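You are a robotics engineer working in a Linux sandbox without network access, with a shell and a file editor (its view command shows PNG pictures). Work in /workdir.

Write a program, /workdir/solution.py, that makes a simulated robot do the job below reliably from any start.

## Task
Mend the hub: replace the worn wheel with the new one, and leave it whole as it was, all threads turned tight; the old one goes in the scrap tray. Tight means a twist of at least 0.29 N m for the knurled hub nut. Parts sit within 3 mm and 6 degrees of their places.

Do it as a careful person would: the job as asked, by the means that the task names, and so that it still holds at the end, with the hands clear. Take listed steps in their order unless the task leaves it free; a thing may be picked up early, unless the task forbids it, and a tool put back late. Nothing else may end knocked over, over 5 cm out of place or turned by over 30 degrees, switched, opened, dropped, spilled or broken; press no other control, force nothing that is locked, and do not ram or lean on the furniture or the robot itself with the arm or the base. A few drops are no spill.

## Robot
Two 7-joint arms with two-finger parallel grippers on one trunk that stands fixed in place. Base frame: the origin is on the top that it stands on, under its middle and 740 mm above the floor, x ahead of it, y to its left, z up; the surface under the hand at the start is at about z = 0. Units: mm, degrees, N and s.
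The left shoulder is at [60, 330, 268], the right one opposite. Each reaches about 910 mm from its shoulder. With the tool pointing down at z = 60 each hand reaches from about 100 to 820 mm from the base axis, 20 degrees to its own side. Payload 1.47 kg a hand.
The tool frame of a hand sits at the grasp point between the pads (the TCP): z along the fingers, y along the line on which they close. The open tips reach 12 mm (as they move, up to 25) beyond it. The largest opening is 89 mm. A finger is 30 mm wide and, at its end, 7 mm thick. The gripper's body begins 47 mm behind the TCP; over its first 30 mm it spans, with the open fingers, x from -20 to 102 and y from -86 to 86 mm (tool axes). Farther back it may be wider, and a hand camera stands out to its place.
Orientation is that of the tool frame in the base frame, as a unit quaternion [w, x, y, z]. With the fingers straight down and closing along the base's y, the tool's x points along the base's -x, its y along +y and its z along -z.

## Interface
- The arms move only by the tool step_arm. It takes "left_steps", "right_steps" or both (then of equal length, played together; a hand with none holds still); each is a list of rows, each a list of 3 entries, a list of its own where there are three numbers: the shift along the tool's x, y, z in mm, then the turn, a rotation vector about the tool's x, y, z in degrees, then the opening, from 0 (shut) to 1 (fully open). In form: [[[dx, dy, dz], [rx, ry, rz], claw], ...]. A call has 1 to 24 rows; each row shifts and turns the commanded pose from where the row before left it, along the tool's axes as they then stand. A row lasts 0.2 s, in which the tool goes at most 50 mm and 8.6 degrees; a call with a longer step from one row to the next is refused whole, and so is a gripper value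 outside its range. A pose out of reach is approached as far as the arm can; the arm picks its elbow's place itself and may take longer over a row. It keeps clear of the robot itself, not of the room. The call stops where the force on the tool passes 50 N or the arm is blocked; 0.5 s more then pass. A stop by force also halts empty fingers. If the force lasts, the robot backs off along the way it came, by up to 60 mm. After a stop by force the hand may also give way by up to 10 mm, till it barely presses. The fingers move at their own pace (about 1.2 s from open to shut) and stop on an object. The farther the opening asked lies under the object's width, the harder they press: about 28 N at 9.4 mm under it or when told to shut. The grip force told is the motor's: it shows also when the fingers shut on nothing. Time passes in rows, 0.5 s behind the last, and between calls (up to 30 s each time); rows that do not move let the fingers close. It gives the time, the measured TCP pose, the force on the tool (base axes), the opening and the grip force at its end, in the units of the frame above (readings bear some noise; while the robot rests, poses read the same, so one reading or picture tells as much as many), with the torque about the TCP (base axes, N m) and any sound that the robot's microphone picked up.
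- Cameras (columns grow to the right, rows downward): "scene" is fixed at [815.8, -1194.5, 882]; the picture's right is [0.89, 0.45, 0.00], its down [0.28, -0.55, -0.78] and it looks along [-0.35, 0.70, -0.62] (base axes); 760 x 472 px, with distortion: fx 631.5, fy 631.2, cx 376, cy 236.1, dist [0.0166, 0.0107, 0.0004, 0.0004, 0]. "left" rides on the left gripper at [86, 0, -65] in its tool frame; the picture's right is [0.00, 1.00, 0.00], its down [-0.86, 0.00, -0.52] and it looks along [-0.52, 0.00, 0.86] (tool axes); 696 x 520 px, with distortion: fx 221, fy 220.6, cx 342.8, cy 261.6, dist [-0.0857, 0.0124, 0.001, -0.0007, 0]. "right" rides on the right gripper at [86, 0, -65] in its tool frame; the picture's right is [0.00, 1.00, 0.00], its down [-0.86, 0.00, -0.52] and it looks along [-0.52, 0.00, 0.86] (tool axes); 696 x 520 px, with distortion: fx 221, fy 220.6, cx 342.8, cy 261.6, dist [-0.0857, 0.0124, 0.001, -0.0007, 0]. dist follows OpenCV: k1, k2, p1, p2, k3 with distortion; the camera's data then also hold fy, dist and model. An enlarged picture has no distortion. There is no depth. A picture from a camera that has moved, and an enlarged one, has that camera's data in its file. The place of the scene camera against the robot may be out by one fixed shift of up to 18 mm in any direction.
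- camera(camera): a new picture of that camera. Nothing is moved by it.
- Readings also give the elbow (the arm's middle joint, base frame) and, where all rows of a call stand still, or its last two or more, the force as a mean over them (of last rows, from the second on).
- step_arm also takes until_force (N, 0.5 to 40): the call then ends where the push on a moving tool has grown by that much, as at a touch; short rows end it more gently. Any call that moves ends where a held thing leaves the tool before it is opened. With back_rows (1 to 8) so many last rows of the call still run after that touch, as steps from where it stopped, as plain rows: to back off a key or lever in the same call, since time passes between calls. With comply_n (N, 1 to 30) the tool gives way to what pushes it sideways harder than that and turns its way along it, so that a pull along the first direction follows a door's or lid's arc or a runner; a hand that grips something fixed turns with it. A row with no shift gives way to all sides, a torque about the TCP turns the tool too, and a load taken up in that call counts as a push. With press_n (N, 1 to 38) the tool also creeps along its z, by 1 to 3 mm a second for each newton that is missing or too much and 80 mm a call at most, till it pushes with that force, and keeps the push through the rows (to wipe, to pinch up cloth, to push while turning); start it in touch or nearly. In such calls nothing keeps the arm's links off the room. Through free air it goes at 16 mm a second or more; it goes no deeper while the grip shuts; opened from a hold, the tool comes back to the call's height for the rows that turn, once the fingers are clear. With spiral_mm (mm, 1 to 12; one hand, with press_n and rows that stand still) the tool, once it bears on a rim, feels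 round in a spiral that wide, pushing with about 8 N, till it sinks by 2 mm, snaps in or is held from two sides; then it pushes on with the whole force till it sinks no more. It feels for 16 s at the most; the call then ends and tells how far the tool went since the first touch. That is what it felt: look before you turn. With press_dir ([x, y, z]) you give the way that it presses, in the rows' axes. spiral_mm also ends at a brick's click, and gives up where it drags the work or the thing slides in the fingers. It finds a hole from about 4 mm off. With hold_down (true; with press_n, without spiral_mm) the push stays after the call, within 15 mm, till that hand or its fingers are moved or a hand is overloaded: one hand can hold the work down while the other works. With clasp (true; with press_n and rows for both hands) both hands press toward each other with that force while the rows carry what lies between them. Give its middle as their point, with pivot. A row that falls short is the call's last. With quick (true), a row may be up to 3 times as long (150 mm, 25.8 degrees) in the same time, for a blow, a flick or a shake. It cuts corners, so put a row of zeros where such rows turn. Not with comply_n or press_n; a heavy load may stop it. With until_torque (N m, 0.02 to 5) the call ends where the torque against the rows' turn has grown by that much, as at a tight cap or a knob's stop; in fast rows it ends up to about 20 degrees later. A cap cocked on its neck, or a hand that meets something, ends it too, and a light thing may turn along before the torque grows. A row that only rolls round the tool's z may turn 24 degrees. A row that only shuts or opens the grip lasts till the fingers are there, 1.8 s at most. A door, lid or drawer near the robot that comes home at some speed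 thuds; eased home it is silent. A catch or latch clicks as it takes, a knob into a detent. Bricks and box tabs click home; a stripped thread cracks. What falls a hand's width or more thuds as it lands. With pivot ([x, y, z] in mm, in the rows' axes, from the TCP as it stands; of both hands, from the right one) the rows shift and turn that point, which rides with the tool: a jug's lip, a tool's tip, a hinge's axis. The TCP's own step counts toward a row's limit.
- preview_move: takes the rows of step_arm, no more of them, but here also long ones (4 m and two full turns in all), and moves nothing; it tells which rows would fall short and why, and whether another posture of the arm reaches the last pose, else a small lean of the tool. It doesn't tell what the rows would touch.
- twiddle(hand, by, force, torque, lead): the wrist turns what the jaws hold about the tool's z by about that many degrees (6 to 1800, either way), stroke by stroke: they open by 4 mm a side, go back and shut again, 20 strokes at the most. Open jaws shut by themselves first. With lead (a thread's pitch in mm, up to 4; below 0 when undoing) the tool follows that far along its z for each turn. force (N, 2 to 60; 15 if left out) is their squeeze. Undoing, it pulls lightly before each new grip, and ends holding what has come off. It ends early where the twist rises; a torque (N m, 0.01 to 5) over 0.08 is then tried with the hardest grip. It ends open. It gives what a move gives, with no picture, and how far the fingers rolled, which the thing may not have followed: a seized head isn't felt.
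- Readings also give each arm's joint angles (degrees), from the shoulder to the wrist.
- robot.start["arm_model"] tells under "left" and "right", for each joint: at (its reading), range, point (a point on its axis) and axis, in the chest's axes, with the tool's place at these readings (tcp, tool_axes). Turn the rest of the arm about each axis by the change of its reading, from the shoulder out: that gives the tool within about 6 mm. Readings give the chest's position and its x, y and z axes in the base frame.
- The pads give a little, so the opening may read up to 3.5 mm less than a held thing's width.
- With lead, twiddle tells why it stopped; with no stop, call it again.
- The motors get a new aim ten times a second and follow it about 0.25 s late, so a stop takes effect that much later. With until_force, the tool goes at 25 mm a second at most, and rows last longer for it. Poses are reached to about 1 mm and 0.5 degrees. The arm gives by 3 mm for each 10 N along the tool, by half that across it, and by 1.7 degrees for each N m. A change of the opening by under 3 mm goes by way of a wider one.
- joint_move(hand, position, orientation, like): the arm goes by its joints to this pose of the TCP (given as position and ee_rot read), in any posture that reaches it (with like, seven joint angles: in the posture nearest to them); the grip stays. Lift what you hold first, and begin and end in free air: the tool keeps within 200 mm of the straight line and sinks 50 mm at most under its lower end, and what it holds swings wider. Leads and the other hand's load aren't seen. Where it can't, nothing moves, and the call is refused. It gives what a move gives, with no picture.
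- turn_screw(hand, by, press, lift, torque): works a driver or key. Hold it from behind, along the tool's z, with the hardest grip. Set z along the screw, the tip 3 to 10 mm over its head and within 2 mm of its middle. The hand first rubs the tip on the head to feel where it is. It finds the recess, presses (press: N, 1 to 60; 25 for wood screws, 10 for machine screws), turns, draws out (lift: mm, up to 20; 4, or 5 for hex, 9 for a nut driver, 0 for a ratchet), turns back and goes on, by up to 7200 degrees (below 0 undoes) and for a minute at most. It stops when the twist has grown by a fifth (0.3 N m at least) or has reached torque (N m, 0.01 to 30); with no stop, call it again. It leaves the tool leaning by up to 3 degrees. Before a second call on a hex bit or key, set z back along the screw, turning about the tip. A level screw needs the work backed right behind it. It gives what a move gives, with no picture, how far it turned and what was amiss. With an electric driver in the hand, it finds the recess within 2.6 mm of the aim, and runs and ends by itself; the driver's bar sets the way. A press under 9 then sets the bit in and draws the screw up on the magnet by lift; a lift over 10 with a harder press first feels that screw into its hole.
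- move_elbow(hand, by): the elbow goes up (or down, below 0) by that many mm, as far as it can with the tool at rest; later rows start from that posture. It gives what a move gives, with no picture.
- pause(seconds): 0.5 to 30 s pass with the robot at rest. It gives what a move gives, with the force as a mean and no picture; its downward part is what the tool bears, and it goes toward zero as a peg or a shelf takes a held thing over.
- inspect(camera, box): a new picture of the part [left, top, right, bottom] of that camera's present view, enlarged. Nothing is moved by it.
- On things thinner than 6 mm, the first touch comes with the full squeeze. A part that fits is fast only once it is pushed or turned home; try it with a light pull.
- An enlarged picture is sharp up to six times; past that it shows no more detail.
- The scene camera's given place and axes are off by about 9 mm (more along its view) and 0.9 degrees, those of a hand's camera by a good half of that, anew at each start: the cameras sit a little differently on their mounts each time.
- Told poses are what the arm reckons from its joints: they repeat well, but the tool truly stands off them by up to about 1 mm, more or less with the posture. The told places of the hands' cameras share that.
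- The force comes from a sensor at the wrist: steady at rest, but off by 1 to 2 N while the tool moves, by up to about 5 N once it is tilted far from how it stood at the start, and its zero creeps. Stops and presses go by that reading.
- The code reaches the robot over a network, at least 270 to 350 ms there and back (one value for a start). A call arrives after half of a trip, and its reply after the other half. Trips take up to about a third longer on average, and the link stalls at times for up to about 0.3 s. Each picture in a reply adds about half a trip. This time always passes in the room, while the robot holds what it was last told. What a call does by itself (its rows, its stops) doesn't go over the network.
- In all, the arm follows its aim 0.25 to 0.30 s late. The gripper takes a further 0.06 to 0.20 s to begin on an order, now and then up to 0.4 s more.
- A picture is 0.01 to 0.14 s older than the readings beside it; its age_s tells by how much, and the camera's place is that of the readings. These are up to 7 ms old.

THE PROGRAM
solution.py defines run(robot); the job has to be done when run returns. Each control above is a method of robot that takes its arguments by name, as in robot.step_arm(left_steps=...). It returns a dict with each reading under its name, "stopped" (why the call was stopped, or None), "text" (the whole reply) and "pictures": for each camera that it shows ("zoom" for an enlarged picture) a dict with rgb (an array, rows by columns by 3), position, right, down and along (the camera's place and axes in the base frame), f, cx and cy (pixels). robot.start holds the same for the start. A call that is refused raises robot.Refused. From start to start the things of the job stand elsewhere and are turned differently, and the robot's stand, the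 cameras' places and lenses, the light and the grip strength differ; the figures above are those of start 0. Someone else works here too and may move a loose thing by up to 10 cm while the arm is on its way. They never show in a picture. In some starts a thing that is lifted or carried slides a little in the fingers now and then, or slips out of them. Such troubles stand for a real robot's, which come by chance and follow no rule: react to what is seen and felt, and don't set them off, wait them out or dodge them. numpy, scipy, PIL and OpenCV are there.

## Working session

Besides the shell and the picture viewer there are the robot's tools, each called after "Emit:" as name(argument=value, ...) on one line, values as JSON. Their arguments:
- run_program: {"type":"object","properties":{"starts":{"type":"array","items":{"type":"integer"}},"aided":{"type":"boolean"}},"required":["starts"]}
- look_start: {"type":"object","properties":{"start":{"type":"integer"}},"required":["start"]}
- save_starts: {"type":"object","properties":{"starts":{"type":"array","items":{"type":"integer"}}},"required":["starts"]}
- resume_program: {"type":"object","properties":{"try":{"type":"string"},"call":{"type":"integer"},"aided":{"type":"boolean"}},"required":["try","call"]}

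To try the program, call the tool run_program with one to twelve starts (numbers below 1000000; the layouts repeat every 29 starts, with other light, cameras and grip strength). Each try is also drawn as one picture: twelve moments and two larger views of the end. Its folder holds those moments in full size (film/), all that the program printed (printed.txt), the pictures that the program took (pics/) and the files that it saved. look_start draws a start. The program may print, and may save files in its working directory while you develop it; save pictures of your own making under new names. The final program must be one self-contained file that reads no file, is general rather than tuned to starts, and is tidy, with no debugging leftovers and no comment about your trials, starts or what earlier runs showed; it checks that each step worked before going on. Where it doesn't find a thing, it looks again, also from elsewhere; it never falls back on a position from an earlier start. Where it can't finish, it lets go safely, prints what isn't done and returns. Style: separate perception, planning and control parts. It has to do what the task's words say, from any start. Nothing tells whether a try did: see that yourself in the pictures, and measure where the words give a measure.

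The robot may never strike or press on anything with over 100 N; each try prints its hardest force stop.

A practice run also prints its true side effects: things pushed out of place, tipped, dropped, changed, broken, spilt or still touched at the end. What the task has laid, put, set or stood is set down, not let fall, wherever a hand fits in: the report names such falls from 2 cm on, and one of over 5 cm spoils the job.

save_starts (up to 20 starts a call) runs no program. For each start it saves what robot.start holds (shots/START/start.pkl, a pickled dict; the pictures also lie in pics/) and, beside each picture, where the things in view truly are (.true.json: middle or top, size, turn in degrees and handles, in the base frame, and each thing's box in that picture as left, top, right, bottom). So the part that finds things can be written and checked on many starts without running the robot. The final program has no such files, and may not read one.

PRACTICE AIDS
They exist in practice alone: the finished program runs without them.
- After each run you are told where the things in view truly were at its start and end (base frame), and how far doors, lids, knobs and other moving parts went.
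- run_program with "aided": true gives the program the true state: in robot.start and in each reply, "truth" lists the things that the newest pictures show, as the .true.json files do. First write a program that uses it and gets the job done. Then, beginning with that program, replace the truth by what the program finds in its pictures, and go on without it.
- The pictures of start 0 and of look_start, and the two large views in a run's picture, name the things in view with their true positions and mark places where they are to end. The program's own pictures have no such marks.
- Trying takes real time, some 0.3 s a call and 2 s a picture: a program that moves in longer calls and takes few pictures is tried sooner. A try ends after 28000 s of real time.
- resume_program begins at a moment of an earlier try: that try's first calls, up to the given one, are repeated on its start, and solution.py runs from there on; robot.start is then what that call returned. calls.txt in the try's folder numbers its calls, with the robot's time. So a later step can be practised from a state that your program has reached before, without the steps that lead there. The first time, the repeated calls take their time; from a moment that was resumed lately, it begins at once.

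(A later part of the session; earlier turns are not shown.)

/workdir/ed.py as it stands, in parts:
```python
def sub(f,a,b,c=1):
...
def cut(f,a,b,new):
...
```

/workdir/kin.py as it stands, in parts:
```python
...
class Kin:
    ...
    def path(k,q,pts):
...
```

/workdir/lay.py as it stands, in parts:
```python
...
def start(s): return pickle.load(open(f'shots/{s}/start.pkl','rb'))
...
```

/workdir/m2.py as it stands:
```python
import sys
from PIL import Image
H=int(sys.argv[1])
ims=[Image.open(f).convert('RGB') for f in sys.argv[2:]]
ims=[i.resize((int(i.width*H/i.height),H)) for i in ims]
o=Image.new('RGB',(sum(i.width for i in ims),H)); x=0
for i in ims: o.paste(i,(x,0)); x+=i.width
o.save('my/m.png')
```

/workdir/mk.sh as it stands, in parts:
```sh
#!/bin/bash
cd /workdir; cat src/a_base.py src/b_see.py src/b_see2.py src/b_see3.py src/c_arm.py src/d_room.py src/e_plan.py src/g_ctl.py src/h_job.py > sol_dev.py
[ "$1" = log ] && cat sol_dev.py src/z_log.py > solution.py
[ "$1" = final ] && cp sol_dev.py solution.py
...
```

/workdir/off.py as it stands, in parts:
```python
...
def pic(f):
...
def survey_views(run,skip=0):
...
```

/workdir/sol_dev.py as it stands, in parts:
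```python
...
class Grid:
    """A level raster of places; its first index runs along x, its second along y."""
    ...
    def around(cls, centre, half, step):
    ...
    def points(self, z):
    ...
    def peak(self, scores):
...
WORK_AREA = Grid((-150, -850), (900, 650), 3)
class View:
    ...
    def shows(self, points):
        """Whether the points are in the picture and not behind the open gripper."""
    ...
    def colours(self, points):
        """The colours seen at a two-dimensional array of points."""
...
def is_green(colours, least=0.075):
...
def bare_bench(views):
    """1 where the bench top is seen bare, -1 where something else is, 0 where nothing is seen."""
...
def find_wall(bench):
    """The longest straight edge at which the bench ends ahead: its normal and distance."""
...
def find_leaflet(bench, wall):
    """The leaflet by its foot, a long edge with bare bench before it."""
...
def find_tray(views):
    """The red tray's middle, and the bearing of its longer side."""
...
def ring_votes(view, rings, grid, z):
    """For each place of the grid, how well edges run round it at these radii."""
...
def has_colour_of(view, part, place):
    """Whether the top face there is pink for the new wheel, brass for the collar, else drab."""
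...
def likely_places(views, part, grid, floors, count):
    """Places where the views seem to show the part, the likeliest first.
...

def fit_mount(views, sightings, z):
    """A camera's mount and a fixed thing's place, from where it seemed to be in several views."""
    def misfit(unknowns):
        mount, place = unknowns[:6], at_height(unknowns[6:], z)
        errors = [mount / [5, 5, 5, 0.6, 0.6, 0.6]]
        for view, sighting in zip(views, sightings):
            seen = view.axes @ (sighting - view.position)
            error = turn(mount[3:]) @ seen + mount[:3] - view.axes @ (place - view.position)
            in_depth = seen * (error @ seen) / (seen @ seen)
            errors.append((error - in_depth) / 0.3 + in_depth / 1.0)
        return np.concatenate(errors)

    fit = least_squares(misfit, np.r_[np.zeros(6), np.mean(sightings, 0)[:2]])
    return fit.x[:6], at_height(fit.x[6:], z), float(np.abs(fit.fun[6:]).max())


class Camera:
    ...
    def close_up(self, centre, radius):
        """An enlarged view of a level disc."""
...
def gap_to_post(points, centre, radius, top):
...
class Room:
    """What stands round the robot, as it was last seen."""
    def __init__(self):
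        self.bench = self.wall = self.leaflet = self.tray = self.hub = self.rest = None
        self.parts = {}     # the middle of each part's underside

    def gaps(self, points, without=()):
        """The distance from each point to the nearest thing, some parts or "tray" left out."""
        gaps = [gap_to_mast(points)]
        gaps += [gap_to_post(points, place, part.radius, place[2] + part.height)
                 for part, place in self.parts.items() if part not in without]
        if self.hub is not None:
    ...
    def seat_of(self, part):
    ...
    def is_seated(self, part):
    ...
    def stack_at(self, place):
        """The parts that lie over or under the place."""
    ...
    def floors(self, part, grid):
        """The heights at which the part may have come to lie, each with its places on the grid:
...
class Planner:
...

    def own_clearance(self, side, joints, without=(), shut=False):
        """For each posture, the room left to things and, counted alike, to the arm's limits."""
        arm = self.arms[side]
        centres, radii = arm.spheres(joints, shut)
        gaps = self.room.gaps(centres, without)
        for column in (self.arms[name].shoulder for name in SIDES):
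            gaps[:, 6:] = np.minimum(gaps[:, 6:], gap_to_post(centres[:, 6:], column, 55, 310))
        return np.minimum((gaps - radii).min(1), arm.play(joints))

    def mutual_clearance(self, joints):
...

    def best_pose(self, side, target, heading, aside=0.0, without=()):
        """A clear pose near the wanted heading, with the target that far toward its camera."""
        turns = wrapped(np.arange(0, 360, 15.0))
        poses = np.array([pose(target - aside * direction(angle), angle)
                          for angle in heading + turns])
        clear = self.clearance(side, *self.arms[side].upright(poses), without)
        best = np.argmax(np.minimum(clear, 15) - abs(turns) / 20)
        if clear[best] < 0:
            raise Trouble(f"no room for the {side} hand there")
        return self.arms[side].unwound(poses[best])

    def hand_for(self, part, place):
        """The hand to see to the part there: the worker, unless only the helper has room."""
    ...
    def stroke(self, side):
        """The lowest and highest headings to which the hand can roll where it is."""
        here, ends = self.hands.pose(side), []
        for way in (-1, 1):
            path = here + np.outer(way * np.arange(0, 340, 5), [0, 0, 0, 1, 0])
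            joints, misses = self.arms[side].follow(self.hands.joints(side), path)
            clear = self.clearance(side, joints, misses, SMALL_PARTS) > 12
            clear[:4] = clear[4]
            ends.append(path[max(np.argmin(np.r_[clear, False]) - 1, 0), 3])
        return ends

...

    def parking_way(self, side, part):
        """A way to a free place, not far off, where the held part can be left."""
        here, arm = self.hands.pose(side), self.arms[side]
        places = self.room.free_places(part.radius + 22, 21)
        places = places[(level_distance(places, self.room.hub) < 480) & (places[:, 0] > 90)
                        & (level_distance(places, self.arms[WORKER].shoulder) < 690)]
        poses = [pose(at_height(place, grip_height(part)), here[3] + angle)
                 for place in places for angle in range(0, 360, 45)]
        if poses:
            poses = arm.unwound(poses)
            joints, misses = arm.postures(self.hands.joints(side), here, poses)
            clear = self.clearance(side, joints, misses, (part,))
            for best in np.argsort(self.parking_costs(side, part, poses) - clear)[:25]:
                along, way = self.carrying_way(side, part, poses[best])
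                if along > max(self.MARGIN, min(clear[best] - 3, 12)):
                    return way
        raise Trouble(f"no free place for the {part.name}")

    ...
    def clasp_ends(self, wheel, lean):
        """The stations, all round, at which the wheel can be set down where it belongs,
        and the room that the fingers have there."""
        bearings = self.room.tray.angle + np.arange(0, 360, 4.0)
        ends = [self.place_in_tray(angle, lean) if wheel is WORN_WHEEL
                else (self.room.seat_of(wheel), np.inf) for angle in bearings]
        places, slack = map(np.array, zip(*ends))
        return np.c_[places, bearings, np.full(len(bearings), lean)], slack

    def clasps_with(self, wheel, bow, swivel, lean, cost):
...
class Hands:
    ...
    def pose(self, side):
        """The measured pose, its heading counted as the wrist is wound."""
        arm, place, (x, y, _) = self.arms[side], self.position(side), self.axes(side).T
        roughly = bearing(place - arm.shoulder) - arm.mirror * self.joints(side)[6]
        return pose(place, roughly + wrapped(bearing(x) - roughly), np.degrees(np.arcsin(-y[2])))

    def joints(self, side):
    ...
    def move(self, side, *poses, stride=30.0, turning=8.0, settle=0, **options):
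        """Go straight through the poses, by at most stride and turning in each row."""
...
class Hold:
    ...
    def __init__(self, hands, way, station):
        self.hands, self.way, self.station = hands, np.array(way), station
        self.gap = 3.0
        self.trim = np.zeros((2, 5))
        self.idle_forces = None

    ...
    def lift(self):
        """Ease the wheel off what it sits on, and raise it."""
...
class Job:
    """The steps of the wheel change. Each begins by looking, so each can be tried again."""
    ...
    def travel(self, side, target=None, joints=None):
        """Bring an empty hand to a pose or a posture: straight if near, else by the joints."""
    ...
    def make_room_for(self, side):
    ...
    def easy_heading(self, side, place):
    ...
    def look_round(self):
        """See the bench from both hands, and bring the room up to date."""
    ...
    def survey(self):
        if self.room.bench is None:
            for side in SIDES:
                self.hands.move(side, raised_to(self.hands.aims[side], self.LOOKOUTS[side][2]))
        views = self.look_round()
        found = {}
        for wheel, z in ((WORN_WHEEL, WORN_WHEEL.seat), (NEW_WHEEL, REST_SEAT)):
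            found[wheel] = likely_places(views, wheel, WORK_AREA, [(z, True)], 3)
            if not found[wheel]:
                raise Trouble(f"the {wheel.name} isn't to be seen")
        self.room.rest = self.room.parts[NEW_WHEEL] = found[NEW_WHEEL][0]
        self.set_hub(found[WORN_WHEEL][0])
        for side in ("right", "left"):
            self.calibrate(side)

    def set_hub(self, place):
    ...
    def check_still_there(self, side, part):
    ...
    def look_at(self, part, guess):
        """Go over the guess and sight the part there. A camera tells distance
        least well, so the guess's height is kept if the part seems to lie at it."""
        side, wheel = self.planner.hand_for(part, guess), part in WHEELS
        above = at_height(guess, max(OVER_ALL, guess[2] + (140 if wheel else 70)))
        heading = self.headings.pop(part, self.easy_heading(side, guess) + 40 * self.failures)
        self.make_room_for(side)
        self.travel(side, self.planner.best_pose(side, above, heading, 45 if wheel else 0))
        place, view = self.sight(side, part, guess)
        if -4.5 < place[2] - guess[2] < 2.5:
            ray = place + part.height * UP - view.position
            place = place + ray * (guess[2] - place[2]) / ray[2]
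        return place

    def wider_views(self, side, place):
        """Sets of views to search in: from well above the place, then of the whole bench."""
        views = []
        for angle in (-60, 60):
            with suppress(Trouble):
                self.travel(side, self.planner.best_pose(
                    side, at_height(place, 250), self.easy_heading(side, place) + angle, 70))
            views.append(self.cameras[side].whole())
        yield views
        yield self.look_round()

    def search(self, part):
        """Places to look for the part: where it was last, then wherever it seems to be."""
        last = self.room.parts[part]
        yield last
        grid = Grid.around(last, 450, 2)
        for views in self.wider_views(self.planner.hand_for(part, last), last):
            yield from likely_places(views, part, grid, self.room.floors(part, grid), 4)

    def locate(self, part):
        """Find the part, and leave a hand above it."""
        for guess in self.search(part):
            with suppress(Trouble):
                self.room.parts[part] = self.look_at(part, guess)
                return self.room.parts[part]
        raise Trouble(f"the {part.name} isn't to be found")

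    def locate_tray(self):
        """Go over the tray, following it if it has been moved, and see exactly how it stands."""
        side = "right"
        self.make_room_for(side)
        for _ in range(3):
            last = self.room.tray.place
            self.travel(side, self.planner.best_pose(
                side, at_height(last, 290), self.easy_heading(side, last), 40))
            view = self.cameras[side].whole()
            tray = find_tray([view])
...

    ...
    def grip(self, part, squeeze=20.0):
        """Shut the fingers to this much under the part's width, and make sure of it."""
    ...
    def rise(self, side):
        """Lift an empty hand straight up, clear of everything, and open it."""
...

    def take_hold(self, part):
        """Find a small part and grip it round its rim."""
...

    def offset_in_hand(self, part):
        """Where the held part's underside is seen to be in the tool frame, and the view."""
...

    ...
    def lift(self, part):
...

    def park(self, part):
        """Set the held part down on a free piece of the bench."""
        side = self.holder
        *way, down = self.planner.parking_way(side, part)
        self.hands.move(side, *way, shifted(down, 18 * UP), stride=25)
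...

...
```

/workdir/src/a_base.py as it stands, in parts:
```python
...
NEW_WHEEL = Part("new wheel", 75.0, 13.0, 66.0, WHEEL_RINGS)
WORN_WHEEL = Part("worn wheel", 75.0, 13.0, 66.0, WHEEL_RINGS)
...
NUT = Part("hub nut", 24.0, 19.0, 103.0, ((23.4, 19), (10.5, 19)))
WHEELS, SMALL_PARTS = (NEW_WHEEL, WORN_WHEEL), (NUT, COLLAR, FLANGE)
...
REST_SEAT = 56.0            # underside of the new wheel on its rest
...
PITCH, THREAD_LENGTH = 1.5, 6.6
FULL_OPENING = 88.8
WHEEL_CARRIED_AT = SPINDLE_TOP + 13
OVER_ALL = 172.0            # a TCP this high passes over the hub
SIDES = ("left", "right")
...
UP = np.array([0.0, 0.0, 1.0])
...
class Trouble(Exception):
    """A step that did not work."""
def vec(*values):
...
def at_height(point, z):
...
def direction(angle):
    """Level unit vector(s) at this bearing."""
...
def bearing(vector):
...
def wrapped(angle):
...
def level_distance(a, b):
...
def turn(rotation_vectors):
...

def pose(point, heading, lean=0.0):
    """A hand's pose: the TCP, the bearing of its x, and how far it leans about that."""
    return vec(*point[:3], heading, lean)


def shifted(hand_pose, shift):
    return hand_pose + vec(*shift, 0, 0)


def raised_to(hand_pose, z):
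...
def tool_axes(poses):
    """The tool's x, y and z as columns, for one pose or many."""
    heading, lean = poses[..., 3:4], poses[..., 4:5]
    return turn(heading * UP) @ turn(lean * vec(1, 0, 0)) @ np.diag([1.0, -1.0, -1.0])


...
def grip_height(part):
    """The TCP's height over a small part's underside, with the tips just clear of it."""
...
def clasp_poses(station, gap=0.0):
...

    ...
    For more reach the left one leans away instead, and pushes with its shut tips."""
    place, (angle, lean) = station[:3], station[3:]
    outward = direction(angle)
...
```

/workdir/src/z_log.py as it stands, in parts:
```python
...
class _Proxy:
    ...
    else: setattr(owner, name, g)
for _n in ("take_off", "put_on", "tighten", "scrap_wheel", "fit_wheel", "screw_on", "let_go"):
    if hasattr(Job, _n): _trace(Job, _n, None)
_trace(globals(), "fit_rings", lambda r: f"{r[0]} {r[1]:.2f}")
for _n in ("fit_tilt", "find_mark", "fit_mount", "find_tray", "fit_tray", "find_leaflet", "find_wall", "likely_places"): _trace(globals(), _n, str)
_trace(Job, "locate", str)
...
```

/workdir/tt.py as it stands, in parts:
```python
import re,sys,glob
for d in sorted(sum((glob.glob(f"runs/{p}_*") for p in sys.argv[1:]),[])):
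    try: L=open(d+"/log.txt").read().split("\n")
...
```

View /workdir/my/m.png

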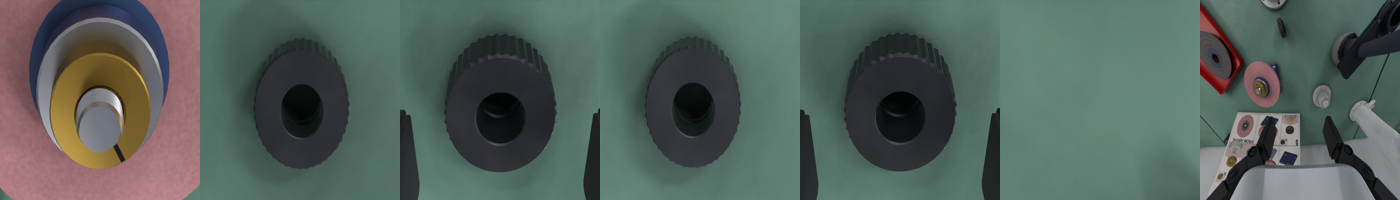

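```bash
cd /workdir && cp -r src src_v2 && cat > t_sur.py <<'E'
from off import *
import sys
from multiprocessing import Pool
np.set_printoptions(precision=2,suppress=True)
def one(run):
    try: V,fs=survey_views(run)
    except Exception as e: return None
    if len(V)<6 or int(os.path.basename(fs[-1])[:3])>22: return None
    room=S.Room(); room.bench=S.bare_bench(V); room.wall=S.find_wall(room.bench); room.leaflet=S.find_leaflet(room.bench,room.wall); room.tray=S.find_tray(V)
    g=S.WORK_AREA; out=f"{run} wall {room.wall is not None} leaf {room.leaflet and (room.leaflet.place[:2],room.leaflet.angle)}"
    for part,z in((S.WORN_WHEEL,66),(S.NEW_WHEEL,56)):
        top=z+13
        shown=np.sum([v.shows(g.points(top)) for v in V],0); votes=(room.gaps(g.points(0.0))>40)*sum(S.ring_votes(v,[74.75,34],g,top) for v in V)/(shown+1)
        r=[]
        for _ in range(5):
            pl,sc=g.peak(votes); votes[S.level_distance(g.xy,pl)<75]=-1; pl=S.at_height(pl,z)
            f=[S.has_colour_of(v,part,pl) for v in V if v.shows(pl)]
            if 2*sum(f)>=len(f): r.append((pl,sc,sum(f),len(f)))
        out+=f" | {r[0][0][:2]} {r[0][1]:.2f} {r[0][2]}/{r[0][3]} next {r[1][1] if len(r)>1 else 0:.2f}"
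    return out
runs=[os.path.basename(d) for p in sys.argv[1:] for d in sorted(glob.glob(f"runs/{p}_*"))]
with Pool(4) as P:
    for o in P.map(one,runs):
        if o: print(re.sub(" +"," ",o).replace("array",""))
E
nproc; time python3 t_sur.py 023 024 025 026 032
```

```text
2
023_start1 wall True leaf (([501., -82.]), 41.5) | [ 309. -139.] 0.45 6/6 next 0.31 | [162. 41.] 0.53 6/6 next 0.15
023_start10 wall True leaf (([ 519., -160.]), 46.0) | [ 309. -199.] 0.47 6/6 next 0.29 | [189. 20.] 0.60 6/6 next 0.16
023_start11 wall True leaf (([420., -13.]), 53.5) | [ 309. -205.] 0.44 6/6 next 0.26 | [213. 2.] 0.56 6/6 next 0.14
023_start2 wall True leaf (([435., -13.]), -11.0) | [ 228. -115.] 0.41 6/6 next 0.11 | [123. 128.] 0.60 6/6 next 0.16
023_start3 wall True leaf (([426., -43.]), 1.0) | [ 276. -157.] 0.46 6/6 next 0.40 | [156. 101.] 0.58 6/6 next 0.19
023_start4 wall True leaf (([390., 11.]), 40.0) | [ 309. -202.] 0.48 6/6 next 0.29 | [ 93. -142.] 0.67 5/5 next 0.14
023_start5 wall True leaf (([381., -13.]), 59.5) | [ 312. -202.] 0.39 6/6 next 0.24 | [180. -55.] 0.47 6/6 next 0.16
023_start6 wall True leaf (([ 516., -154.]), 40.0) | [ 306. -199.] 0.47 6/6 next 0.30 | [ 93. -151.] 0.73 5/5 next 0.13
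023_start8 wall True leaf (([486., 29.]), 40.0) | [ 306. -130.] 0.44 6/6 next 0.30 | [210. 59.] 0.55 6/6 next 0.17
023_start9 wall True leaf (([477., -4.]), 35.5) | [ 345. -169.] 0.38 6/6 next 0.25 | [174. -58.] 0.45 6/6 next 0.13
024_start14 wall True leaf (([450., -85.]), 1.0) | [ 228. -112.] 0.45 6/6 next 0.17 | [111. 146.] 0.61 5/5 next 0.18
024_start15 wall True leaf (([420., -58.]), 53.5) | [ 309. -202.] 0.46 6/6 next 0.26 | [183. -49.] 0.54 6/6 next 0.14
024_start16 wall True leaf (([ 528., -100.]), 37.0) | [ 345. -166.] 0.48 6/6 next 0.25 | [ 126. -109.] 0.64 5/5 next 0.14
024_start17 wall True leaf (([492., -22.]), 46.0) | [ 345. -166.] 0.48 6/6 next 0.23 | [222. 29.] 0.69 6/6 next 0.13
024_start18 wall True leaf (([519., -1.]), 43.0) | [276. -91.] 0.40 6/6 next 0.24 | [ 96. 113.] 0.37 5/5 next 0.14
024_start19 wall True leaf (([ 459., -118.]), 40.0) | [ 309. -199.] 0.47 6/6 next 0.25 | [177. 59.] 0.60 6/6 next 0.15
024_start21 wall True leaf (([423., -58.]), 55.0) | [ 306. -199.] 0.41 6/6 next 0.32 | [ 90. -142.] 0.56 5/5 next 0.15
024_start22 wall True leaf (([ 462., -109.]), -8.0) | [ 276. -160.] 0.49 6/6 next 0.00 | [177. 134.] 0.65 6/6 next 0.14
024_start23 wall True leaf (([474., -55.]), 40.0) | [ 306. -124.] 0.44 6/6 next 0.29 | [ 96. 107.] 0.56 5/5 next 0.13
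024_start24 wall True leaf (([444., -4.]), 43.0) | [ 234. -133.] 0.46 6/6 next 0.30 | [126. 119.] 0.60 6/6 next 0.15
024_start25 wall True leaf (([ 450., -160.]), 2.5) | [ 225. -112.] 0.46 6/6 next 0.30 | [102. 158.] 0.62 5/5 next 0.14
024_start26 wall True leaf (([444., -28.]), 1.0) | [ 231. -109.] 0.48 6/6 next 0.13 | [231. 206.] 0.66 6/6 next 0.14
025_start0 wall True leaf (([ 507., -175.]), 49.0) | [ 309. -199.] 0.48 6/6 next 0.33 | [156. -49.] 0.60 6/6 next 0.15
025_start14 wall True leaf (([450., -85.]), 1.0) | [ 228. -112.] 0.45 6/6 next 0.17 | [111. 146.] 0.61 5/5 next 0.18
025_start20 wall True leaf (([408., -46.]), 62.5) | [ 306. -199.] 0.50 6/6 next 0.30 | [129. -73.] 0.68 5/5 next 0.13
025_start22 wall True leaf (([ 459., -127.]), -8.0) | [ 276. -160.] 0.50 6/6 next 0.00 | [177. 134.] 0.65 6/6 next 0.14
025_start26 wall True leaf (([444., -25.]), 1.0) | [ 231. -109.] 0.47 6/6 next 0.17 | [231. 206.] 0.66 6/6 next 0.14
025_start28 wall True leaf (([378., -13.]), 59.5) | [ 309. -202.] 0.50 6/6 next 0.32 | [ 123. -100.] 0.67 5/5 next 0.17
025_start30 wall True leaf (([492., -55.]), 43.0) | [ 312. -133.] 0.43 6/6 next 0.23 | [162. 44.] 0.50 6/6 next 0.14
025_start31 wall True leaf (([438., -10.]), -11.0) | [ 225. -103.] 0.33 6/6 next 0.00 | [126. 122.] 0.44 6/6 next 0.14
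026_start28 wall True leaf (([378., -13.]), 59.5) | [ 309. -202.] 0.50 6/6 next 0.31 | [ 123. -100.] 0.68 5/5 next 0.17
026_start32 wall True leaf (([426., -34.]), 1.0) | [ 276. -163.] 0.51 6/6 next 0.19 | [153. 101.] 0.63 6/6 next 0.20
026_start33 wall True leaf (([381., 26.]), 38.5) | [ 309. -202.] 0.57 6/6 next 0.31 | [ 93. -142.] 0.80 5/5 next 0.14
026_start34 wall True leaf (([366., -22.]), 59.5) | [ 306. -199.] 0.46 6/6 next 0.28 | [180. -55.] 0.59 6/6 next 0.13
026_start35 wall True leaf (([ 507., -151.]), 41.5) | [ 306. -202.] 0.53 6/6 next 0.31 | [ 96. -154.] 0.74 5/5 next 0.13
026_start36 wall True leaf (([426., -85.]), 41.5) | [ 237. -130.] 0.49 6/6 next 0.24 | [150. 95.] 0.65 6/6 next 0.14
026_start37 wall True leaf (([489., 47.]), 40.0) | [ 303. -133.] 0.34 6/6 next 0.25 | [216. 56.] 0.43 6/6 next 0.16
026_start38 wall True leaf (([486., 14.]), 35.5) | [ 345. -160.] 0.39 6/6 next 0.19 | [174. -52.] 0.48 6/6 next 0.13
026_start39 wall True leaf (([ 531., -175.]), 47.5) | [ 309. -202.] 0.48 6/6 next 0.33 | [192. 14.] 0.64 6/6 next 0.16
026_start41 wall True leaf (([423., -64.]), 37.0) | [ 237. -130.] 0.47 6/6 next 0.27 | [ 84. 134.] 0.50 5/5 next 0.15
026_start42 wall True leaf (([420., -31.]), 43.0) | [ 309. -196.] 0.42 6/6 next 0.27 | [174. 56.] 0.56 6/6 next 0.00
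032_start43 wall True leaf (([456., -85.]), 1.0) | [ 228. -112.] 0.39 6/6 next 0.34 | [114. 143.] 0.48 5/5 next 0.14
032_start44 wall True leaf (([423., -49.]), 53.5) | [ 312. -199.] 0.42 6/6 next 0.24 | [186. -46.] 0.53 6/6 next 0.14
032_start45 wall True leaf (([522., -91.]), 35.5) | [ 345. -166.] 0.43 6/6 next 0.26 | [ 123. -109.] 0.57 5/5 next 0.14
032_start46 wall True leaf (([492., -19.]), 46.0) | [ 342. -166.] 0.50 6/6 next 0.24 | [219. 32.] 0.70 6/6 next 0.14
032_start47 wall True leaf (([513., -1.]), 44.5) | [ 273. -100.] 0.43 6/6 next 0.27 | [ 93. 110.] 0.53 5/5 next 0.15
032_start48 wall True leaf (([ 465., -127.]), 40.0) | [ 309. -199.] 0.48 6/6 next 0.29 | [180. 59.] 0.63 6/6 next 0.13
032_start49 wall True leaf (([405., -49.]), 64.0) | [ 306. -199.] 0.50 6/6 next 0.30 | [132. -76.] 0.71 5/5 next 0.14
032_start50 wall True leaf (([426., -61.]), 55.0) | [ 309. -202.] 0.38 6/6 next 0.30 | [ 93. -148.] 0.51 5/5 next 0.14
032_start51 wall True leaf (([ 459., -115.]), -6.5) | [ 276. -157.] 0.52 6/6 next 0.15 | [174. 131.] 0.60 6/6 next 0.14
032_start52 wall True leaf (([483., -55.]), 40.0) | [ 312. -127.] 0.40 6/6 next 0.29 | [102. 107.] 0.49 5/5 next 0.14
032_start53 wall True leaf (([450., -13.]), 43.0) | [ 237. -130.] 0.45 6/6 next 0.21 | [126. 116.] 0.64 6/6 next 0.13
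032_start54 wall True leaf (([ 453., -157.]), 2.5) | [ 225. -106.] 0.37 6/6 next 0.36 | [102. 164.] 0.47 5/5 next 0.14
real	1m40.588s
user	2m58.414s
sys	0m10.586s
```

```bash
cd /workdir && sed -i 's/votes=(room.gaps(g.points(0.0))>40)\*/amid=S.ndimage.uniform_filter(1.0*(room.bench>0),70); votes=(amid>0.2)*/; s/r.append((pl,sc,sum(f),len(f)))/r.append((pl,sc,round(amid[tuple(((pl[:2]-g.low)\/3).astype(int))],2),len(f)))/; s/next {r\[1\]\[1\] if len(r)>1 else 0:.2f}"/next {r[1][1] if len(r)>1 else 0:.2f} {(r[1][0][:2],float(r[1][2])) if len(r)>1 and r[1][1]>0.2 else str()}"/; s/out=f"{run} wall.*/out=run/' t_sur.py && python3 t_sur.py 023 025 026 032 | awk '{print}' | cut -c1-130
```

```text
023_start1 | [ 309. -139.] 0.45 0.69/6 next 0.45 (([ 603., -160.]), 0.45) | [162. 41.] 0.53 0.58/6 next 0.00 
023_start10 | [ 309. -199.] 0.47 0.71/6 next 0.29 (([ 828., -295.]), 0.61) | [189. 20.] 0.60 0.69/6 next 0.30 (([ 639., -247.]), 0
023_start11 | [ 309. -205.] 0.44 0.72/6 next 0.27 (([525., -64.]), 0.42) | [213. 2.] 0.56 0.58/6 next 0.24 (([432., 29.]), 0.28)
023_start2 | [ 228. -115.] 0.41 0.68/6 next 0.20 | [123. 128.] 0.60 0.58/6 next 0.00 
023_start3 | [ 276. -157.] 0.46 0.71/6 next 0.40 (([ 588., -583.]), 0.75) | [156. 101.] 0.58 0.63/6 next 0.00 
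023_start4 | [ 309. -202.] 0.48 0.74/6 next 0.29 (([ 819., -301.]), 0.79) | [ 93. -142.] 0.67 0.68/5 next 0.24 (([510., -73.]), 0.
023_start5 | [ 312. -202.] 0.39 0.76/6 next 0.24 (([ 837., -295.]), 0.8) | [180. -55.] 0.47 0.69/6 next 0.19 
023_start6 | [ 306. -199.] 0.47 0.74/6 next 0.30 (([ 825., -298.]), 0.64) | [ 93. -151.] 0.73 0.67/5 next 0.32 (([ 603., -226.]), 
023_start8 | [ 306. -130.] 0.44 0.64/6 next 0.30 (([ 819., -214.]), 0.82) | [210. 59.] 0.55 0.64/6 next 0.00 
023_start9 | [ 345. -169.] 0.38 0.73/6 next 0.25 (([549., -79.]), 0.47) | [174. -58.] 0.45 0.7/6 next 0.00 
025_start0 | [ 309. -199.] 0.48 0.74/6 next 0.33 (([ 810., -295.]), 0.63) | [156. -49.] 0.60 0.68/6 next 0.29 (([ 609., -229.]), 0
025_start14 | [ 228. -112.] 0.45 0.72/6 next 0.25 (([504., -61.]), 0.25) | [111. 146.] 0.61 0.66/5 next 0.25 (([510., -52.]), 0.22
025_start20 | [ 306. -199.] 0.50 0.74/6 next 0.30 (([ 819., -292.]), 0.78) | [129. -73.] 0.68 0.63/5 next 0.23 (([402., 11.]), 0.2
025_start22 | [ 276. -160.] 0.50 0.71/6 next 0.24 (([ 510., -100.]), 0.28) | [177. 134.] 0.65 0.62/6 next 0.00 
025_start26 | [ 231. -109.] 0.47 0.7/6 next 0.24 (([ 477., -160.]), 0.46) | [231. 206.] 0.66 0.65/6 next 0.00 
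025_start28 | [ 309. -202.] 0.50 0.76/6 next 0.32 (([ 819., -289.]), 0.79) | [ 123. -100.] 0.67 0.68/5 next 0.30 (([510., -55.]), 
025_start30 | [ 312. -133.] 0.43 0.72/6 next 0.38 (([ 594., -145.]), 0.45) | [162. 44.] 0.50 0.65/6 next 0.28 (([531., -22.]), 0.2
025_start31 | [ 225. -103.] 0.33 0.71/6 next 0.20 | [126. 122.] 0.44 0.66/6 next 0.00 
026_start28 | [ 309. -202.] 0.50 0.76/6 next 0.31 (([ 819., -292.]), 0.79) | [ 123. -100.] 0.68 0.68/5 next 0.30 (([510., -55.]), 
026_start32 | [ 276. -163.] 0.51 0.72/6 next 0.22 (([ 453., -178.]), 0.49) | [153. 101.] 0.63 0.62/6 next 0.00 
026_start33 | [ 309. -202.] 0.57 0.74/6 next 0.31 (([ 819., -292.]), 0.8) | [ 93. -142.] 0.80 0.69/5 next 0.00 
026_start34 | [ 306. -199.] 0.46 0.75/6 next 0.28 (([ 813., -286.]), 0.83) | [180. -55.] 0.59 0.68/6 next 0.22 (([375., 29.]), 0.2
026_start35 | [ 306. -202.] 0.53 0.72/6 next 0.31 (([ 813., -289.]), 0.64) | [ 96. -154.] 0.74 0.66/5 next 0.32 (([ 597., -226.]),
026_start36 | [ 237. -130.] 0.49 0.72/6 next 0.38 (([ 537., -163.]), 0.35) | [150. 95.] 0.65 0.63/6 next 0.00 
026_start37 | [ 303. -133.] 0.34 0.67/6 next 0.25 (([ 822., -244.]), 0.8) | [216. 56.] 0.43 0.66/6 next 0.19 
026_start38 | [ 345. -160.] 0.39 0.75/6 next 0.22 (([561., -70.]), 0.47) | [174. -52.] 0.48 0.73/6 next 0.19 
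026_start39 | [ 309. -202.] 0.48 0.71/6 next 0.33 (([ 816., -295.]), 0.61) | [192. 14.] 0.64 0.67/6 next 0.30 (([ 633., -247.]), 0
026_start41 | [ 237. -130.] 0.47 0.71/6 next 0.40 (([ 531., -157.]), 0.46) | [ 84. 134.] 0.50 0.58/5 next 0.00 
026_start42 | [ 309. -196.] 0.42 0.77/6 next 0.27 (([ 831., -301.]), 0.79) | [174. 56.] 0.56 0.7/6 next 0.23 (([438., 14.]), 0.26)
032_start43 | [ 228. -112.] 0.39 0.72/6 next 0.34 (([ 552., -547.]), 0.77) | [114. 143.] 0.48 0.67/5 next 0.26 (([507., -52.]), 0.
032_start44 | [ 312. -199.] 0.42 0.76/6 next 0.25 (([ 528., -106.]), 0.44) | [186. -46.] 0.53 0.69/6 next 0.00 
032_start45 | [ 600. -172.] 0.45 0.45/2 next 0.43 (([ 345., -166.]), 0.76) | [ 123. -109.] 0.57 0.71/5 next 0.37 (([ 621., -166.])
032_start46 | [ 342. -166.] 0.50 0.71/6 next 0.29 (([522., 14.]), 0.25) | [219. 32.] 0.70 0.66/6 next 0.27 (([516., 20.]), 0.25)
032_start47 | [ 273. -100.] 0.43 0.65/6 next 0.33 (([540., 38.]), 0.25) | [ 93. 110.] 0.53 0.49/5 next 0.00 
032_start48 | [ 309. -199.] 0.48 0.73/6 next 0.29 (([ 816., -301.]), 0.78) | [180. 59.] 0.63 0.64/6 next 0.28 (([ 552., -199.]), 0
032_start49 | [ 306. -199.] 0.50 0.73/6 next 0.30 (([ 816., -289.]), 0.79) | [132. -76.] 0.71 0.62/5 next 0.22 (([414., 5.]), 0.23
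032_start50 | [ 309. -202.] 0.38 0.67/6 next 0.30 (([ 816., -301.]), 0.79) | [ 93. -148.] 0.51 0.68/5 next 0.22 (([441., -13.]), 0
032_start51 | [ 276. -157.] 0.52 0.72/6 next 0.23 (([507., -97.]), 0.29) | [174. 131.] 0.60 0.68/6 next 0.00 
032_start52 | [ 312. -127.] 0.40 0.77/6 next 0.36 (([ 591., -166.]), 0.42) | [102. 107.] 0.49 0.62/5 next 0.38 (([ 597., -160.]), 
032_start53 | [ 237. -130.] 0.45 0.66/6 next 0.24 (([456., 47.]), 0.25) | [126. 116.] 0.64 0.61/6 next 0.00 
032_start54 | [ 225. -106.] 0.37 0.73/6 next 0.36 (([ 558., -550.]), 0.77) | [102. 164.] 0.47 0.67/5 next 0.00 
```

```bash
cd /workdir && cat > e5.py <<'E'
from ed import *
# ---- survey
sub("h_job.py", '''        views = self.look_round()
        found = {}
        for wheel, z in ((WORN_WHEEL, WORN_WHEEL.seat), (NEW_WHEEL, REST_SEAT)):
            found[wheel] = likely_places(views, wheel, WORK_AREA, [(z, True)], 3)
''', '''        views = self.look_round()
        self.room.forget_work()
        found, possible = {}, self.planner.both_reach(WORK_AREA.points(0.0))
        for wheel, z in ((WORN_WHEEL, WORN_WHEEL.seat), (NEW_WHEEL, REST_SEAT)):
            found[wheel] = likely_places(views, wheel, WORK_AREA, [(z, possible)], 3)
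''')
sub("h_job.py", "self.set_hub(found[WORN_WHEEL][0])", "self.set_hub(found[WORN_WHEEL][self.failures // 2 % len(found[WORN_WHEEL])])")
sub("d_room.py", '''        self.bench = self.wall = self.leaflet = self.tray = self.hub = self.rest = None
        self.parts = {}     # the middle of each part's underside
''', '''        self.bench = self.wall = self.leaflet = self.tray = self.hub = self.rest = None
        self.parts = {}     # the point on which each part stands, under its middle
        self.tumbled = {}   # where the top faces, of each part that lies wrong

    def forget_work(self):
        self.hub = self.rest = None
        self.parts.clear()
''')
sub("e_plan.py", '''    def own_clearance(''', '''    def both_reach(self, places):
        """Which of the places lie in the open and within reach of both hands."""
        reaches = [level_distance(places, arm.shoulder) for arm in self.arms.values()]
        return (self.room.gaps(places) > 40) & (np.maximum(*reaches) < 800)

    def own_clearance(''')
# ---- pitch
sub("a_base.py", '''def pose(point, heading, lean=0.0):
    """A hand's pose: the TCP, the bearing of its x, and how far it leans about that."""
    return vec(*point[:3], heading, lean)
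''', '''def pose(point, heading, lean=0.0, nod=0.0):
    """A hand's pose: the TCP, the bearing of its x (the camera's side), how far
    it leans about that, and how far it nods with the camera downward."""
    return vec(*point[:3], heading, lean, nod)
''')
sub("a_base.py", "vec(*shift, 0, 0)", "vec(*shift, 0, 0, 0)")
sub("a_base.py", '''    heading, lean = poses[..., 3:4], poses[..., 4:5]
    return turn(heading * UP) @ turn(lean * vec(1, 0, 0)) @ np.diag([1.0, -1.0, -1.0])
''', '''    heading, lean, nod = poses[..., 3:4], poses[..., 4:5], poses[..., 5:6]
    return turn(heading * UP) @ turn(lean * [1, 0, 0] + nod * [0, 1, 0]) @ np.diag([1, -1, -1])
''')
sub("a_base.py", "station[:3], station[3:]", "station[:3], station[3:5]")
sub("e_plan.py", "[0, 0, 0, 1, 0])", "pose(np.zeros(3), 1))")
sub("e_plan.py", '''        places, slack = map(np.array, zip(*ends))
        return np.c_[places, bearings, np.full(len(bearings), lean)], slack
''', '''        places, slack = zip(*ends)
        return np.array([pose(*end, lean) for end in zip(places, bearings)]), np.array(slack)
''')
sub("g_ctl.py", '''        return pose(place, roughly + wrapped(bearing(x) - roughly), np.degrees(np.arcsin(-y[2])))
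''', '''        lean, nod = np.degrees(np.arcsin([-y[2], -x[2]]))
        return pose(place, roughly + wrapped(bearing(x) - roughly), lean, nod)
''')
sub("g_ctl.py", "np.zeros((2, 5))", "np.zeros((2, 6))")
E
python3 e5.py && ./mk.sh && grep -n "\[4\]\|, 4\]\|\[3:\]\|, 5)" sol_dev.py; sed -i 's/amid=S.ndimage.uniform_filter(1.0\*(room.bench>0),70); votes=(amid>0.2)\*/amid=1.0*((room.gaps(g.points(0.0))>40)\&(S.level_distance(g.xy,S.vec(60,330))<800)\&(S.level_distance(g.xy,S.vec(60,-330))<800)); votes=amid*/' t_sur.py; python3 t_sur.py 023 024 025 026 032 > my/sur.txt; awk '{for(i=1;i<=NF;i++) if($i=="next"){printf "%s/%s ",$(i-2),$(i+1); break}}' my/sur.txt
```

```text
unused ['tumbled']
127:    return pose(at_height(hand_pose, z), *hand_pose[3:])
213:        self.axes = turn(mount[3:]).T @ told
499:            error = turn(mount[3:]) @ seen + mount[:3] - view.axes @ (place - view.position)
631:        shoulder, elbow, wrist = points[:, 1], points[:, 3], points[:, 4]
632:        upper, fore = self.mirror * axes[:, 2], self.mirror * axes[:, 4]
655:        stretch = np.linalg.norm(self.frames(joints)[2][:, 4] - self.shoulder, axis=1)
841:            path = here + np.outer(way * np.arange(0, 340, 5), pose(np.zeros(3), 1))
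844:            clear[:4] = clear[4]
906:            shut = poses[0, 0, 4] > 0
1072:        paths = (divided(self.continued(pairs), stride, 45) for stride in range(10, 500, 5))
1155:        twists = vec(*map(self.hands.twist, SIDES)) * [self.station[4] == 0, True]
1269:            if gap[:3].max() < 60 and gap[3:].max() < 20:
1676:        if start[4]:
0.45/0.11 0.47/0.14 0.44/0.00 0.41/0.11 0.46/0.19 0.48/0.12 0.39/0.12 0.47/0.08 0.44/0.14 0.38/0.11 0.45/0.17 0.46/0.11 0.48/0.14 0.48/0.09 0.40/0.15 0.47/0.11 0.41/0.10 0.49/0.09 0.44/0.00 0.46/0.15 0.46/0.11 0.48/0.13 0.48/0.10 0.45/0.17 0.50/0.11 0.50/0.09 0.47/0.17 0.50/0.00 0.43/0.14 0.33/0.09 0.50/0.00 0.51/0.18 0.57/0.14 0.46/0.11 0.53/0.10 0.49/0.13 0.34/0.14 0.39/0.09 0.48/0.10 0.47/0.15 0.42/0.14 0.39/0.00 0.42/0.00 0.43/0.11 0.50/0.00 0.43/0.15 0.48/0.12 0.50/0.00 0.38/0.09 0.52/0.15 0.40/0.00 0.45/0.12 0.37/0.13 
```

```bash
cd /workdir && cat > e6.py <<'E'
from ed import *
sub("d_room.py", '''        self.tumbled = {}   # where the top faces, of each part that lies wrong
''', '''        self.facing = dict.fromkeys(SMALL_PARTS, UP)    # the way that each one's top faces
''')
sub("b_see2.py", '''def fit_mount(''', '''def lone_things(views, grid, z):
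    """The cells, at this height, of each small thing that has bare bench all round it."""
    points = grid.points(z)
    bare = np.any([is_green(view.colours(points)) & view.shows(points) for view in views], 0)
    patches, count = ndimage.label(ndimage.binary_opening(~bare, iterations=round(2 / grid.step)))
    areas = np.bincount(patches.ravel()) * grid.step ** 2
    return [grid.xy[patches == i] for i in range(1, count + 1) if 250 < areas[i] < 4500]


def find_standing(view, part, guess):
    """A part that stands on its rim, by its outline from straight above: its place,
    and the way that its top faces, which for the nut is away from its boss."""
    for cells in lone_things([view], Grid.around(guess, 60, 0.5), part.radius):
        middle = cells.mean(0)
        axes = np.linalg.svd(cells - middle, full_matrices=False)[2]
        along, across = axes @ (cells - middle).T
        if abs(np.ptp(along) - 2 * part.radius) < 5 and np.ptp(across) < part.height + 9:
            boss = across[abs(along) < 0.55 * part.radius].mean()
            return at_height(middle, 0.0), at_height(axes[1], 0.0) * (-1 if boss > 0 else 1)
    raise Trouble(f"the {part.name} doesn't stand there")


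def is_face_down(view, part, place):
    return False


def fit_mount(''')
sub("e_plan.py", '''            gaps[:, 6:] = np.minimum(gaps[:, 6:], gap_to_post(centres[:, 6:], column, 55, 310))
''', '''            gaps[:, 6:] = np.minimum(gaps[:, 6:], gap_to_post(centres[:, 6:], column, 55, 310))
        gaps[:, :-6] = np.minimum(gaps[:, :-6], centres[:, :-6, 2] + 5)     # all but the fingers
''')
sub("e_plan.py", '''    def best_pose(self, side, target, heading, aside=0.0, without=()):
        """A clear pose near the wanted heading, with the target that far toward its camera."""
        turns = wrapped(np.arange(0, 360, 15.0))
        poses = np.array([pose(target - aside * direction(angle), angle)
''', '''    def best_pose(self, side, target, heading, aside=0.0, without=(), nod=0.0, step=15.0):
        """A clear pose few steps off the wanted heading, the target that far toward its camera."""
        turns = wrapped(np.arange(0, 360, step))
        poses = np.array([pose(target - aside * direction(angle), angle, nod=nod)
''')
sub("e_plan.py", '''    def parking_way(self, side, part):
        """A way to a free place, not far off, where the held part can be left."""
''', '''    def parking_way(self, side, part, nod):
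        """A way to a free place, not far off, where the held part can be left."""
        z = grip_height(part) if nod == 0 else part.radius + (10 if nod > 0 else 2)
''')
sub("e_plan.py", "pose(at_height(place, grip_height(part)), here[3] + angle)", "pose(at_height(place, z), here[3] + angle, nod=nod)")
sub("h_job.py", '''            place = place + ray * (guess[2] - place[2]) / ray[2]
        return place
''', '''            place = place + ray * (guess[2] - place[2]) / ray[2]
        if not wheel:
            self.room.facing[part] = -UP if is_face_down(view, part, place) else UP
        return place

    def look_at_standing(self, part, guess):
        """Bring a camera straight over the guess, and see the part stand there on its rim."""
        side = self.planner.hand_for(part, guess)
        self.make_room_for(side)
        self.travel(side, self.planner.best_pose(
            side, at_height(guess, OVER_ALL), self.easy_heading(side, guess), CAMERA_ASIDE))
        view = self.cameras[side].close_up(guess + part.radius * UP, 60)
        place, facing = find_standing(view, part, guess)
        self.room.facing[part] = -facing if facing @ self.room.facing[part] < 0 else facing
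        return place
''')
sub("a_base.py", "FULL_OPENING = 88.8\n", "FULL_OPENING = 88.8\nCAMERA_ASIDE = 86.0         # of a hand's TCP\n")
cut("h_job.py", "    def search(self", "    def locate_tray", '''    def search(self, part):
        """How and where to look for the part: where it was last, then wherever it seems to be."""
        room, last = self.room, self.room.parts[part]
        yield self.look_at if room.facing.get(part, UP)[2] else self.look_at_standing, last
        grid = Grid.around(last, 450, 2)
        for views in self.wider_views(self.planner.hand_for(part, last), last):
            for guess in likely_places(views, part, grid, room.floors(part, grid), 4):
                yield self.look_at, guess
            for cells in lone_things(views, grid, part.radius) if part in SMALL_PARTS else ():
                guess = at_height(cells.mean(0), 0.0)
                if room.gaps(guess, (part,)) > 5:
                    yield self.look_at_standing, guess

    def locate(self, part):
        """Find the part, and leave a hand above it."""
        for look, guess in self.search(part):
            with suppress(Trouble):
                self.room.parts[part] = look(part, guess)
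                return self.room.parts[part]
        raise Trouble(f"the {part.name} isn't to be found")

''')
cut("h_job.py", "    def take_hold(self", "    def offset_in_hand", '''    def hover(self, part, height, heading=None, **options):
        """Bring a hand just over the part; its pose for a grip at this height over the bench
        or whatever else the part lies on."""
        room = self.room
        place = room.seat_of(part) if room.is_seated(part) else room.parts[part]
        side = self.holder = self.planner.hand_for(part, place)
        self.make_room_for(side)
        target = self.planner.best_pose(
            side, place + height * UP, self.hands.pose(side)[3] if heading is None else heading,
            without=room.stack_at(place), **options)
        self.travel(side, raised_to(target, OVER_ALL))
        self.hands.claws[side] = (2 * part.radius + 18) / FULL_OPENING
        self.hands.move(side, shifted(target, (part.height + 8) * UP), stride=25, settle=1)
        return target

    def close_on(self, part, target):
        if self.hands.move(self.holder, target, stride=4, until_force=8):
            raise Trouble(f"the fingers met something at the {part.name}")
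        self.grip(part)

    def quarter_turn(self, part):
        """Grip a part that has tumbled, and set it down again with a nod of the hand: one
        on its face comes to stand on its rim, one on its rim tips on to its underside."""
        facing = self.room.facing[part]
        if facing[2]:
            target, nod = self.hover(part, grip_height(part) + 4, nod=23), -63
        else:
            height = grip_height(part) + part.radius - 12
            target = self.hover(part, height, bearing(facing), step=180)
            nod = -55 if direction(target[3]) @ facing > 0 else 35
        self.close_on(part, target)
        self.lift(part)
        self.park(part, nod)
        self.room.facing[part] = direction(self.headings[part]) if facing[2] else UP

    def take_hold(self, part):
        """Find a small part, lay it right if it has tumbled, and grip it round its rim."""
        for _ in range(5):
            self.locate(part)
            if self.room.facing[part][2] > 0:
                target = self.hover(part, grip_height(part))
                self.check_still_there(self.holder, part)
                self.close_on(part, target)
                return
            self.quarter_turn(part)
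        raise Trouble(f"the {part.name} won't lie the right way up")

''')
sub("h_job.py", "def park(self, part):", "def park(self, part, nod=0.0):")
sub("h_job.py", "parking_way(side, part)", "parking_way(side, part, nod)")
sub("z_log.py", '"likely_places")', '"likely_places", "find_standing", "is_face_down")')
sub("z_log.py", '"let_go"):', '"let_go", "quarter_turn"):')
E
python3 e6.py && ./mk.sh; cat x1.py | head -40; grep -n "Grid\b" src/b_see2.py | head -3
cat > x3.py <<'E'

def _setup(robot, hub, rest):
    job = Job(robot)
    job.room.hub = vec(*hub, 0); job.room.rest = vec(*rest, 56)
    for p in (NEW_WHEEL, *SMALL_PARTS): job.room.parts[p] = job.room.seat_of(p)
    return job
def run(robot):
    robot = _Proxy(robot)
    if "pictures" not in robot.start or "right" not in robot.start["pictures"] or "left" not in robot.start["pictures"]:
        robot.start = dict(robot.start); robot.start["pictures"] = {s: robot.camera(camera=s)["pictures"][s] for s in SIDES}
    job = _setup(robot, (308, -202), (178, 62))
    job.room.parts[WORN_WHEEL] = vec(396, -445, 4); job.room.parts[NUT] = vec(120, -140, 0)
    job.rise("left"); job.look_round()
    job.take_hold(NUT); job.lift(NUT); job.park(NUT)
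    # stage: right way up -> rim -> face
    job.locate(NUT); job.room.facing[NUT] = -UP; job.quarter_turn(NUT); job.locate(NUT); job.quarter_turn(NUT); job.locate(NUT)
    job.hover(NUT, grip_height(NUT)); job.check_still_there("left", NUT); job.rise("left")
E
cat sol_dev.py src/z_log.py x3.py > solution.py
```

```text
unused local is_face_down {'part', 'place', 'view'}

np.set_printoptions(precision=1, suppress=True, linewidth=220)
def run(robot):
    h = Hands(robot); s = "left"; h.claws[s] = 24/88.8
    top = h.pose(s); top[:2] = 306.3, -200.0
    def show(tag):
        t=[(x["centre"], x.get("yaw"), x.get("tilt")) for x in robot.inspect(camera="left", box=[250,200,450,400])["truth"] if "collar" in x["name"]]
        extra = [l[:230] for l in h.readings["text"].split("\n") if l and not l.startswith(("left_", "right_", "chest", "time", "head pan", "hardest press", "stops so far")) and "joints allow" not in l]
        print(tag, h.readings["time"], h.pose(s), h.force(s), t, extra)
    for off in ((1.2,0,0),(2.2,0,0),(0,2,0),(-2,0,0),(0,-2,0),(3,0,0),(0,0,5),(0,0,-10)):
        h.move(s, top+vec(*off[:2],0,off[2],0), stride=3, settle=3)
        t0=h.readings["time"]
        h.move(s, raised_to(h.aims[s],116.5), stride=1.5, comply_n=1, until_force=15); show((off,t0))
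        h.start_afresh(s)
        h.move(s, raised_to(h.aims[s], top[2]), stride=3)
43:    grid = Grid.around(guess, reach + radius + 5, 0.7)
131:    for cells in lone_things([view], Grid.around(guess, 60, 0.5), part.radius):
```

Emit:
resume_program(try="032_start48", call=328, aided=true)

```text
start 48: the program crashed; ended at 771 s after 53 calls; force stops 0; side effects: none; picture: runs/033_start48/film.png
truly, at the start (base frame, mm): new wheel middle [178.0, 62.0, 63.0], turned -47.0 degrees; outer flange middle [308.0, -202.0, 86.0], turned -45.0 degrees; keyed collar middle [308.0, -202.0, 98.0], turned -45.0 degrees; knurled hub nut middle [308.0, -202.0, 113.0], turned -45.0 degrees; worn wheel middle [308.0, -202.0, 73.0], turned -45.0 degrees; scrap top [403.0, -461.0, 4.0], turned -16.0 degrees; leaflet middle [537.0, -73.0, 133.0], turned -50.0 degrees; scrap tray middle [403.0, -461.0, 13.0], turned -16.0 degrees; wheel rest middle [178.0, 62.0, 33.0], turned -47.0 degrees
truly, at the end (base frame, mm): new wheel middle [308.0, -202.0, 73.0], turned -47.0 degrees; outer flange middle [307.0, -202.0, 86.0], turned -46.0 degrees; keyed collar middle [307.0, -202.0, 98.0], turned -44.0 degrees; knurled hub nut middle [128.0, -235.0, 24.0], turned -120.0 degrees; worn wheel middle [396.0, -445.0, 11.0], turned -45.0 degrees; scrap top [403.0, -462.0, 4.0], turned -16.0 degrees; wheel rest middle [178.0, 62.0, 33.0], turned -47.0 degrees; scrap tray middle [403.0, -462.0, 13.0], turned -16.0 degrees; leaflet middle [537.0, -73.0, 133.0], turned -50.0 degrees
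Traceback (most recent call last):
  File "solution.py", line 1903, in run
    job.take_hold(NUT); job.lift(NUT); job.park(NUT)
    ~~~~~~~~~~~~~^^^^^
  File "solution.py", line 1538, in take_hold
    self.locate(part)
    ~~~~~~~~~~~^^^^^^
  File "solution.py", line 1874, in g
    try: r = f(*a, **k)
             ~^^^^^^^^^
  File "solution.py", line 1446, in locate
    raise Trouble(f"the {part.name} isn't to be found")
<run_path>.Trouble: the hub nut isn't to be found
```

```bash
cd /workdir && grep -v "join\|step" runs/033_start48/log.txt | cut -c1-200; python3 - <<'E'
from off import *
run="033_start48"
fs=[f for f in sorted(glob.glob(f"runs/{run}/pics/*.png")) if "zoom" in f]
print([(os.path.basename(f),pic(f)["position"].round().tolist()) for f in fs])
os.system("python3 m2.py 200 "+" ".join(fs[-9:]))
E
```

```text
  -> find_wall  (array([0.7, 0.7, 0. ]), np.float64(532.1963675634455))
  -> find_leaflet  Placed(place=array([ 468., -130.,    0.]), angle=40.0)
  -> find_tray  Placed(place=array([ 399., -460.,    0.]), angle=-15.0)
  -> fit_rings  [ 119.9 -150.    -8.9] 0.00
  -> likely_places hub nut [array([ 372., -418.,   17.]), array([ 388., -434.,    0.]), array([-192.,   72.,    0.]), array([-146.,   62.,    0.])]
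  -> fit_rings  [ 361.8 -406.9   13.4] 0.31
  -> fit_rings  [ 401.4 -444.   -12.5] 0.27
  -> find_wall  (array([0.7, 0.7, 0. ]), np.float64(530.8324660662495))
  -> find_leaflet  Placed(place=array([ 471., -136.,    0.]), angle=40.0)
  -> find_tray  Placed(place=array([ 399., -460.,    0.]), angle=-15.0)
  -> likely_places hub nut [array([ 394., -442.,    0.]), array([ 392., -444.,   17.]), array([-166.,   20.,    0.]), array([ 386., -420.,   17.])]
  -> fit_rings  [ 399.  -443.4  -18.1] 0.24
  -> fit_rings  [ 399.7 -443.7  -17. ] 0.23
  -> fit_rings  [ 395.6 -426.9    3.8] 0.32
  !! locate hub nut the hub nut isn't to be found
[('376_zoom.png', [223.0, -93.0, 237.0]), ('396_zoom.png', [52.0, -192.0, 236.0]), ('407_zoom.png', [456.0, -441.0, 236.0]), ('409_zoom.png', [471.0, -459.0, 237.0]), ('425_zoom.png', [477.0, -469.0, 236.0]), ('428_zoom.png', [474.0, -470.0, 237.0]), ('431_zoom.png', [471.0, -442.0, 236.0])]
```

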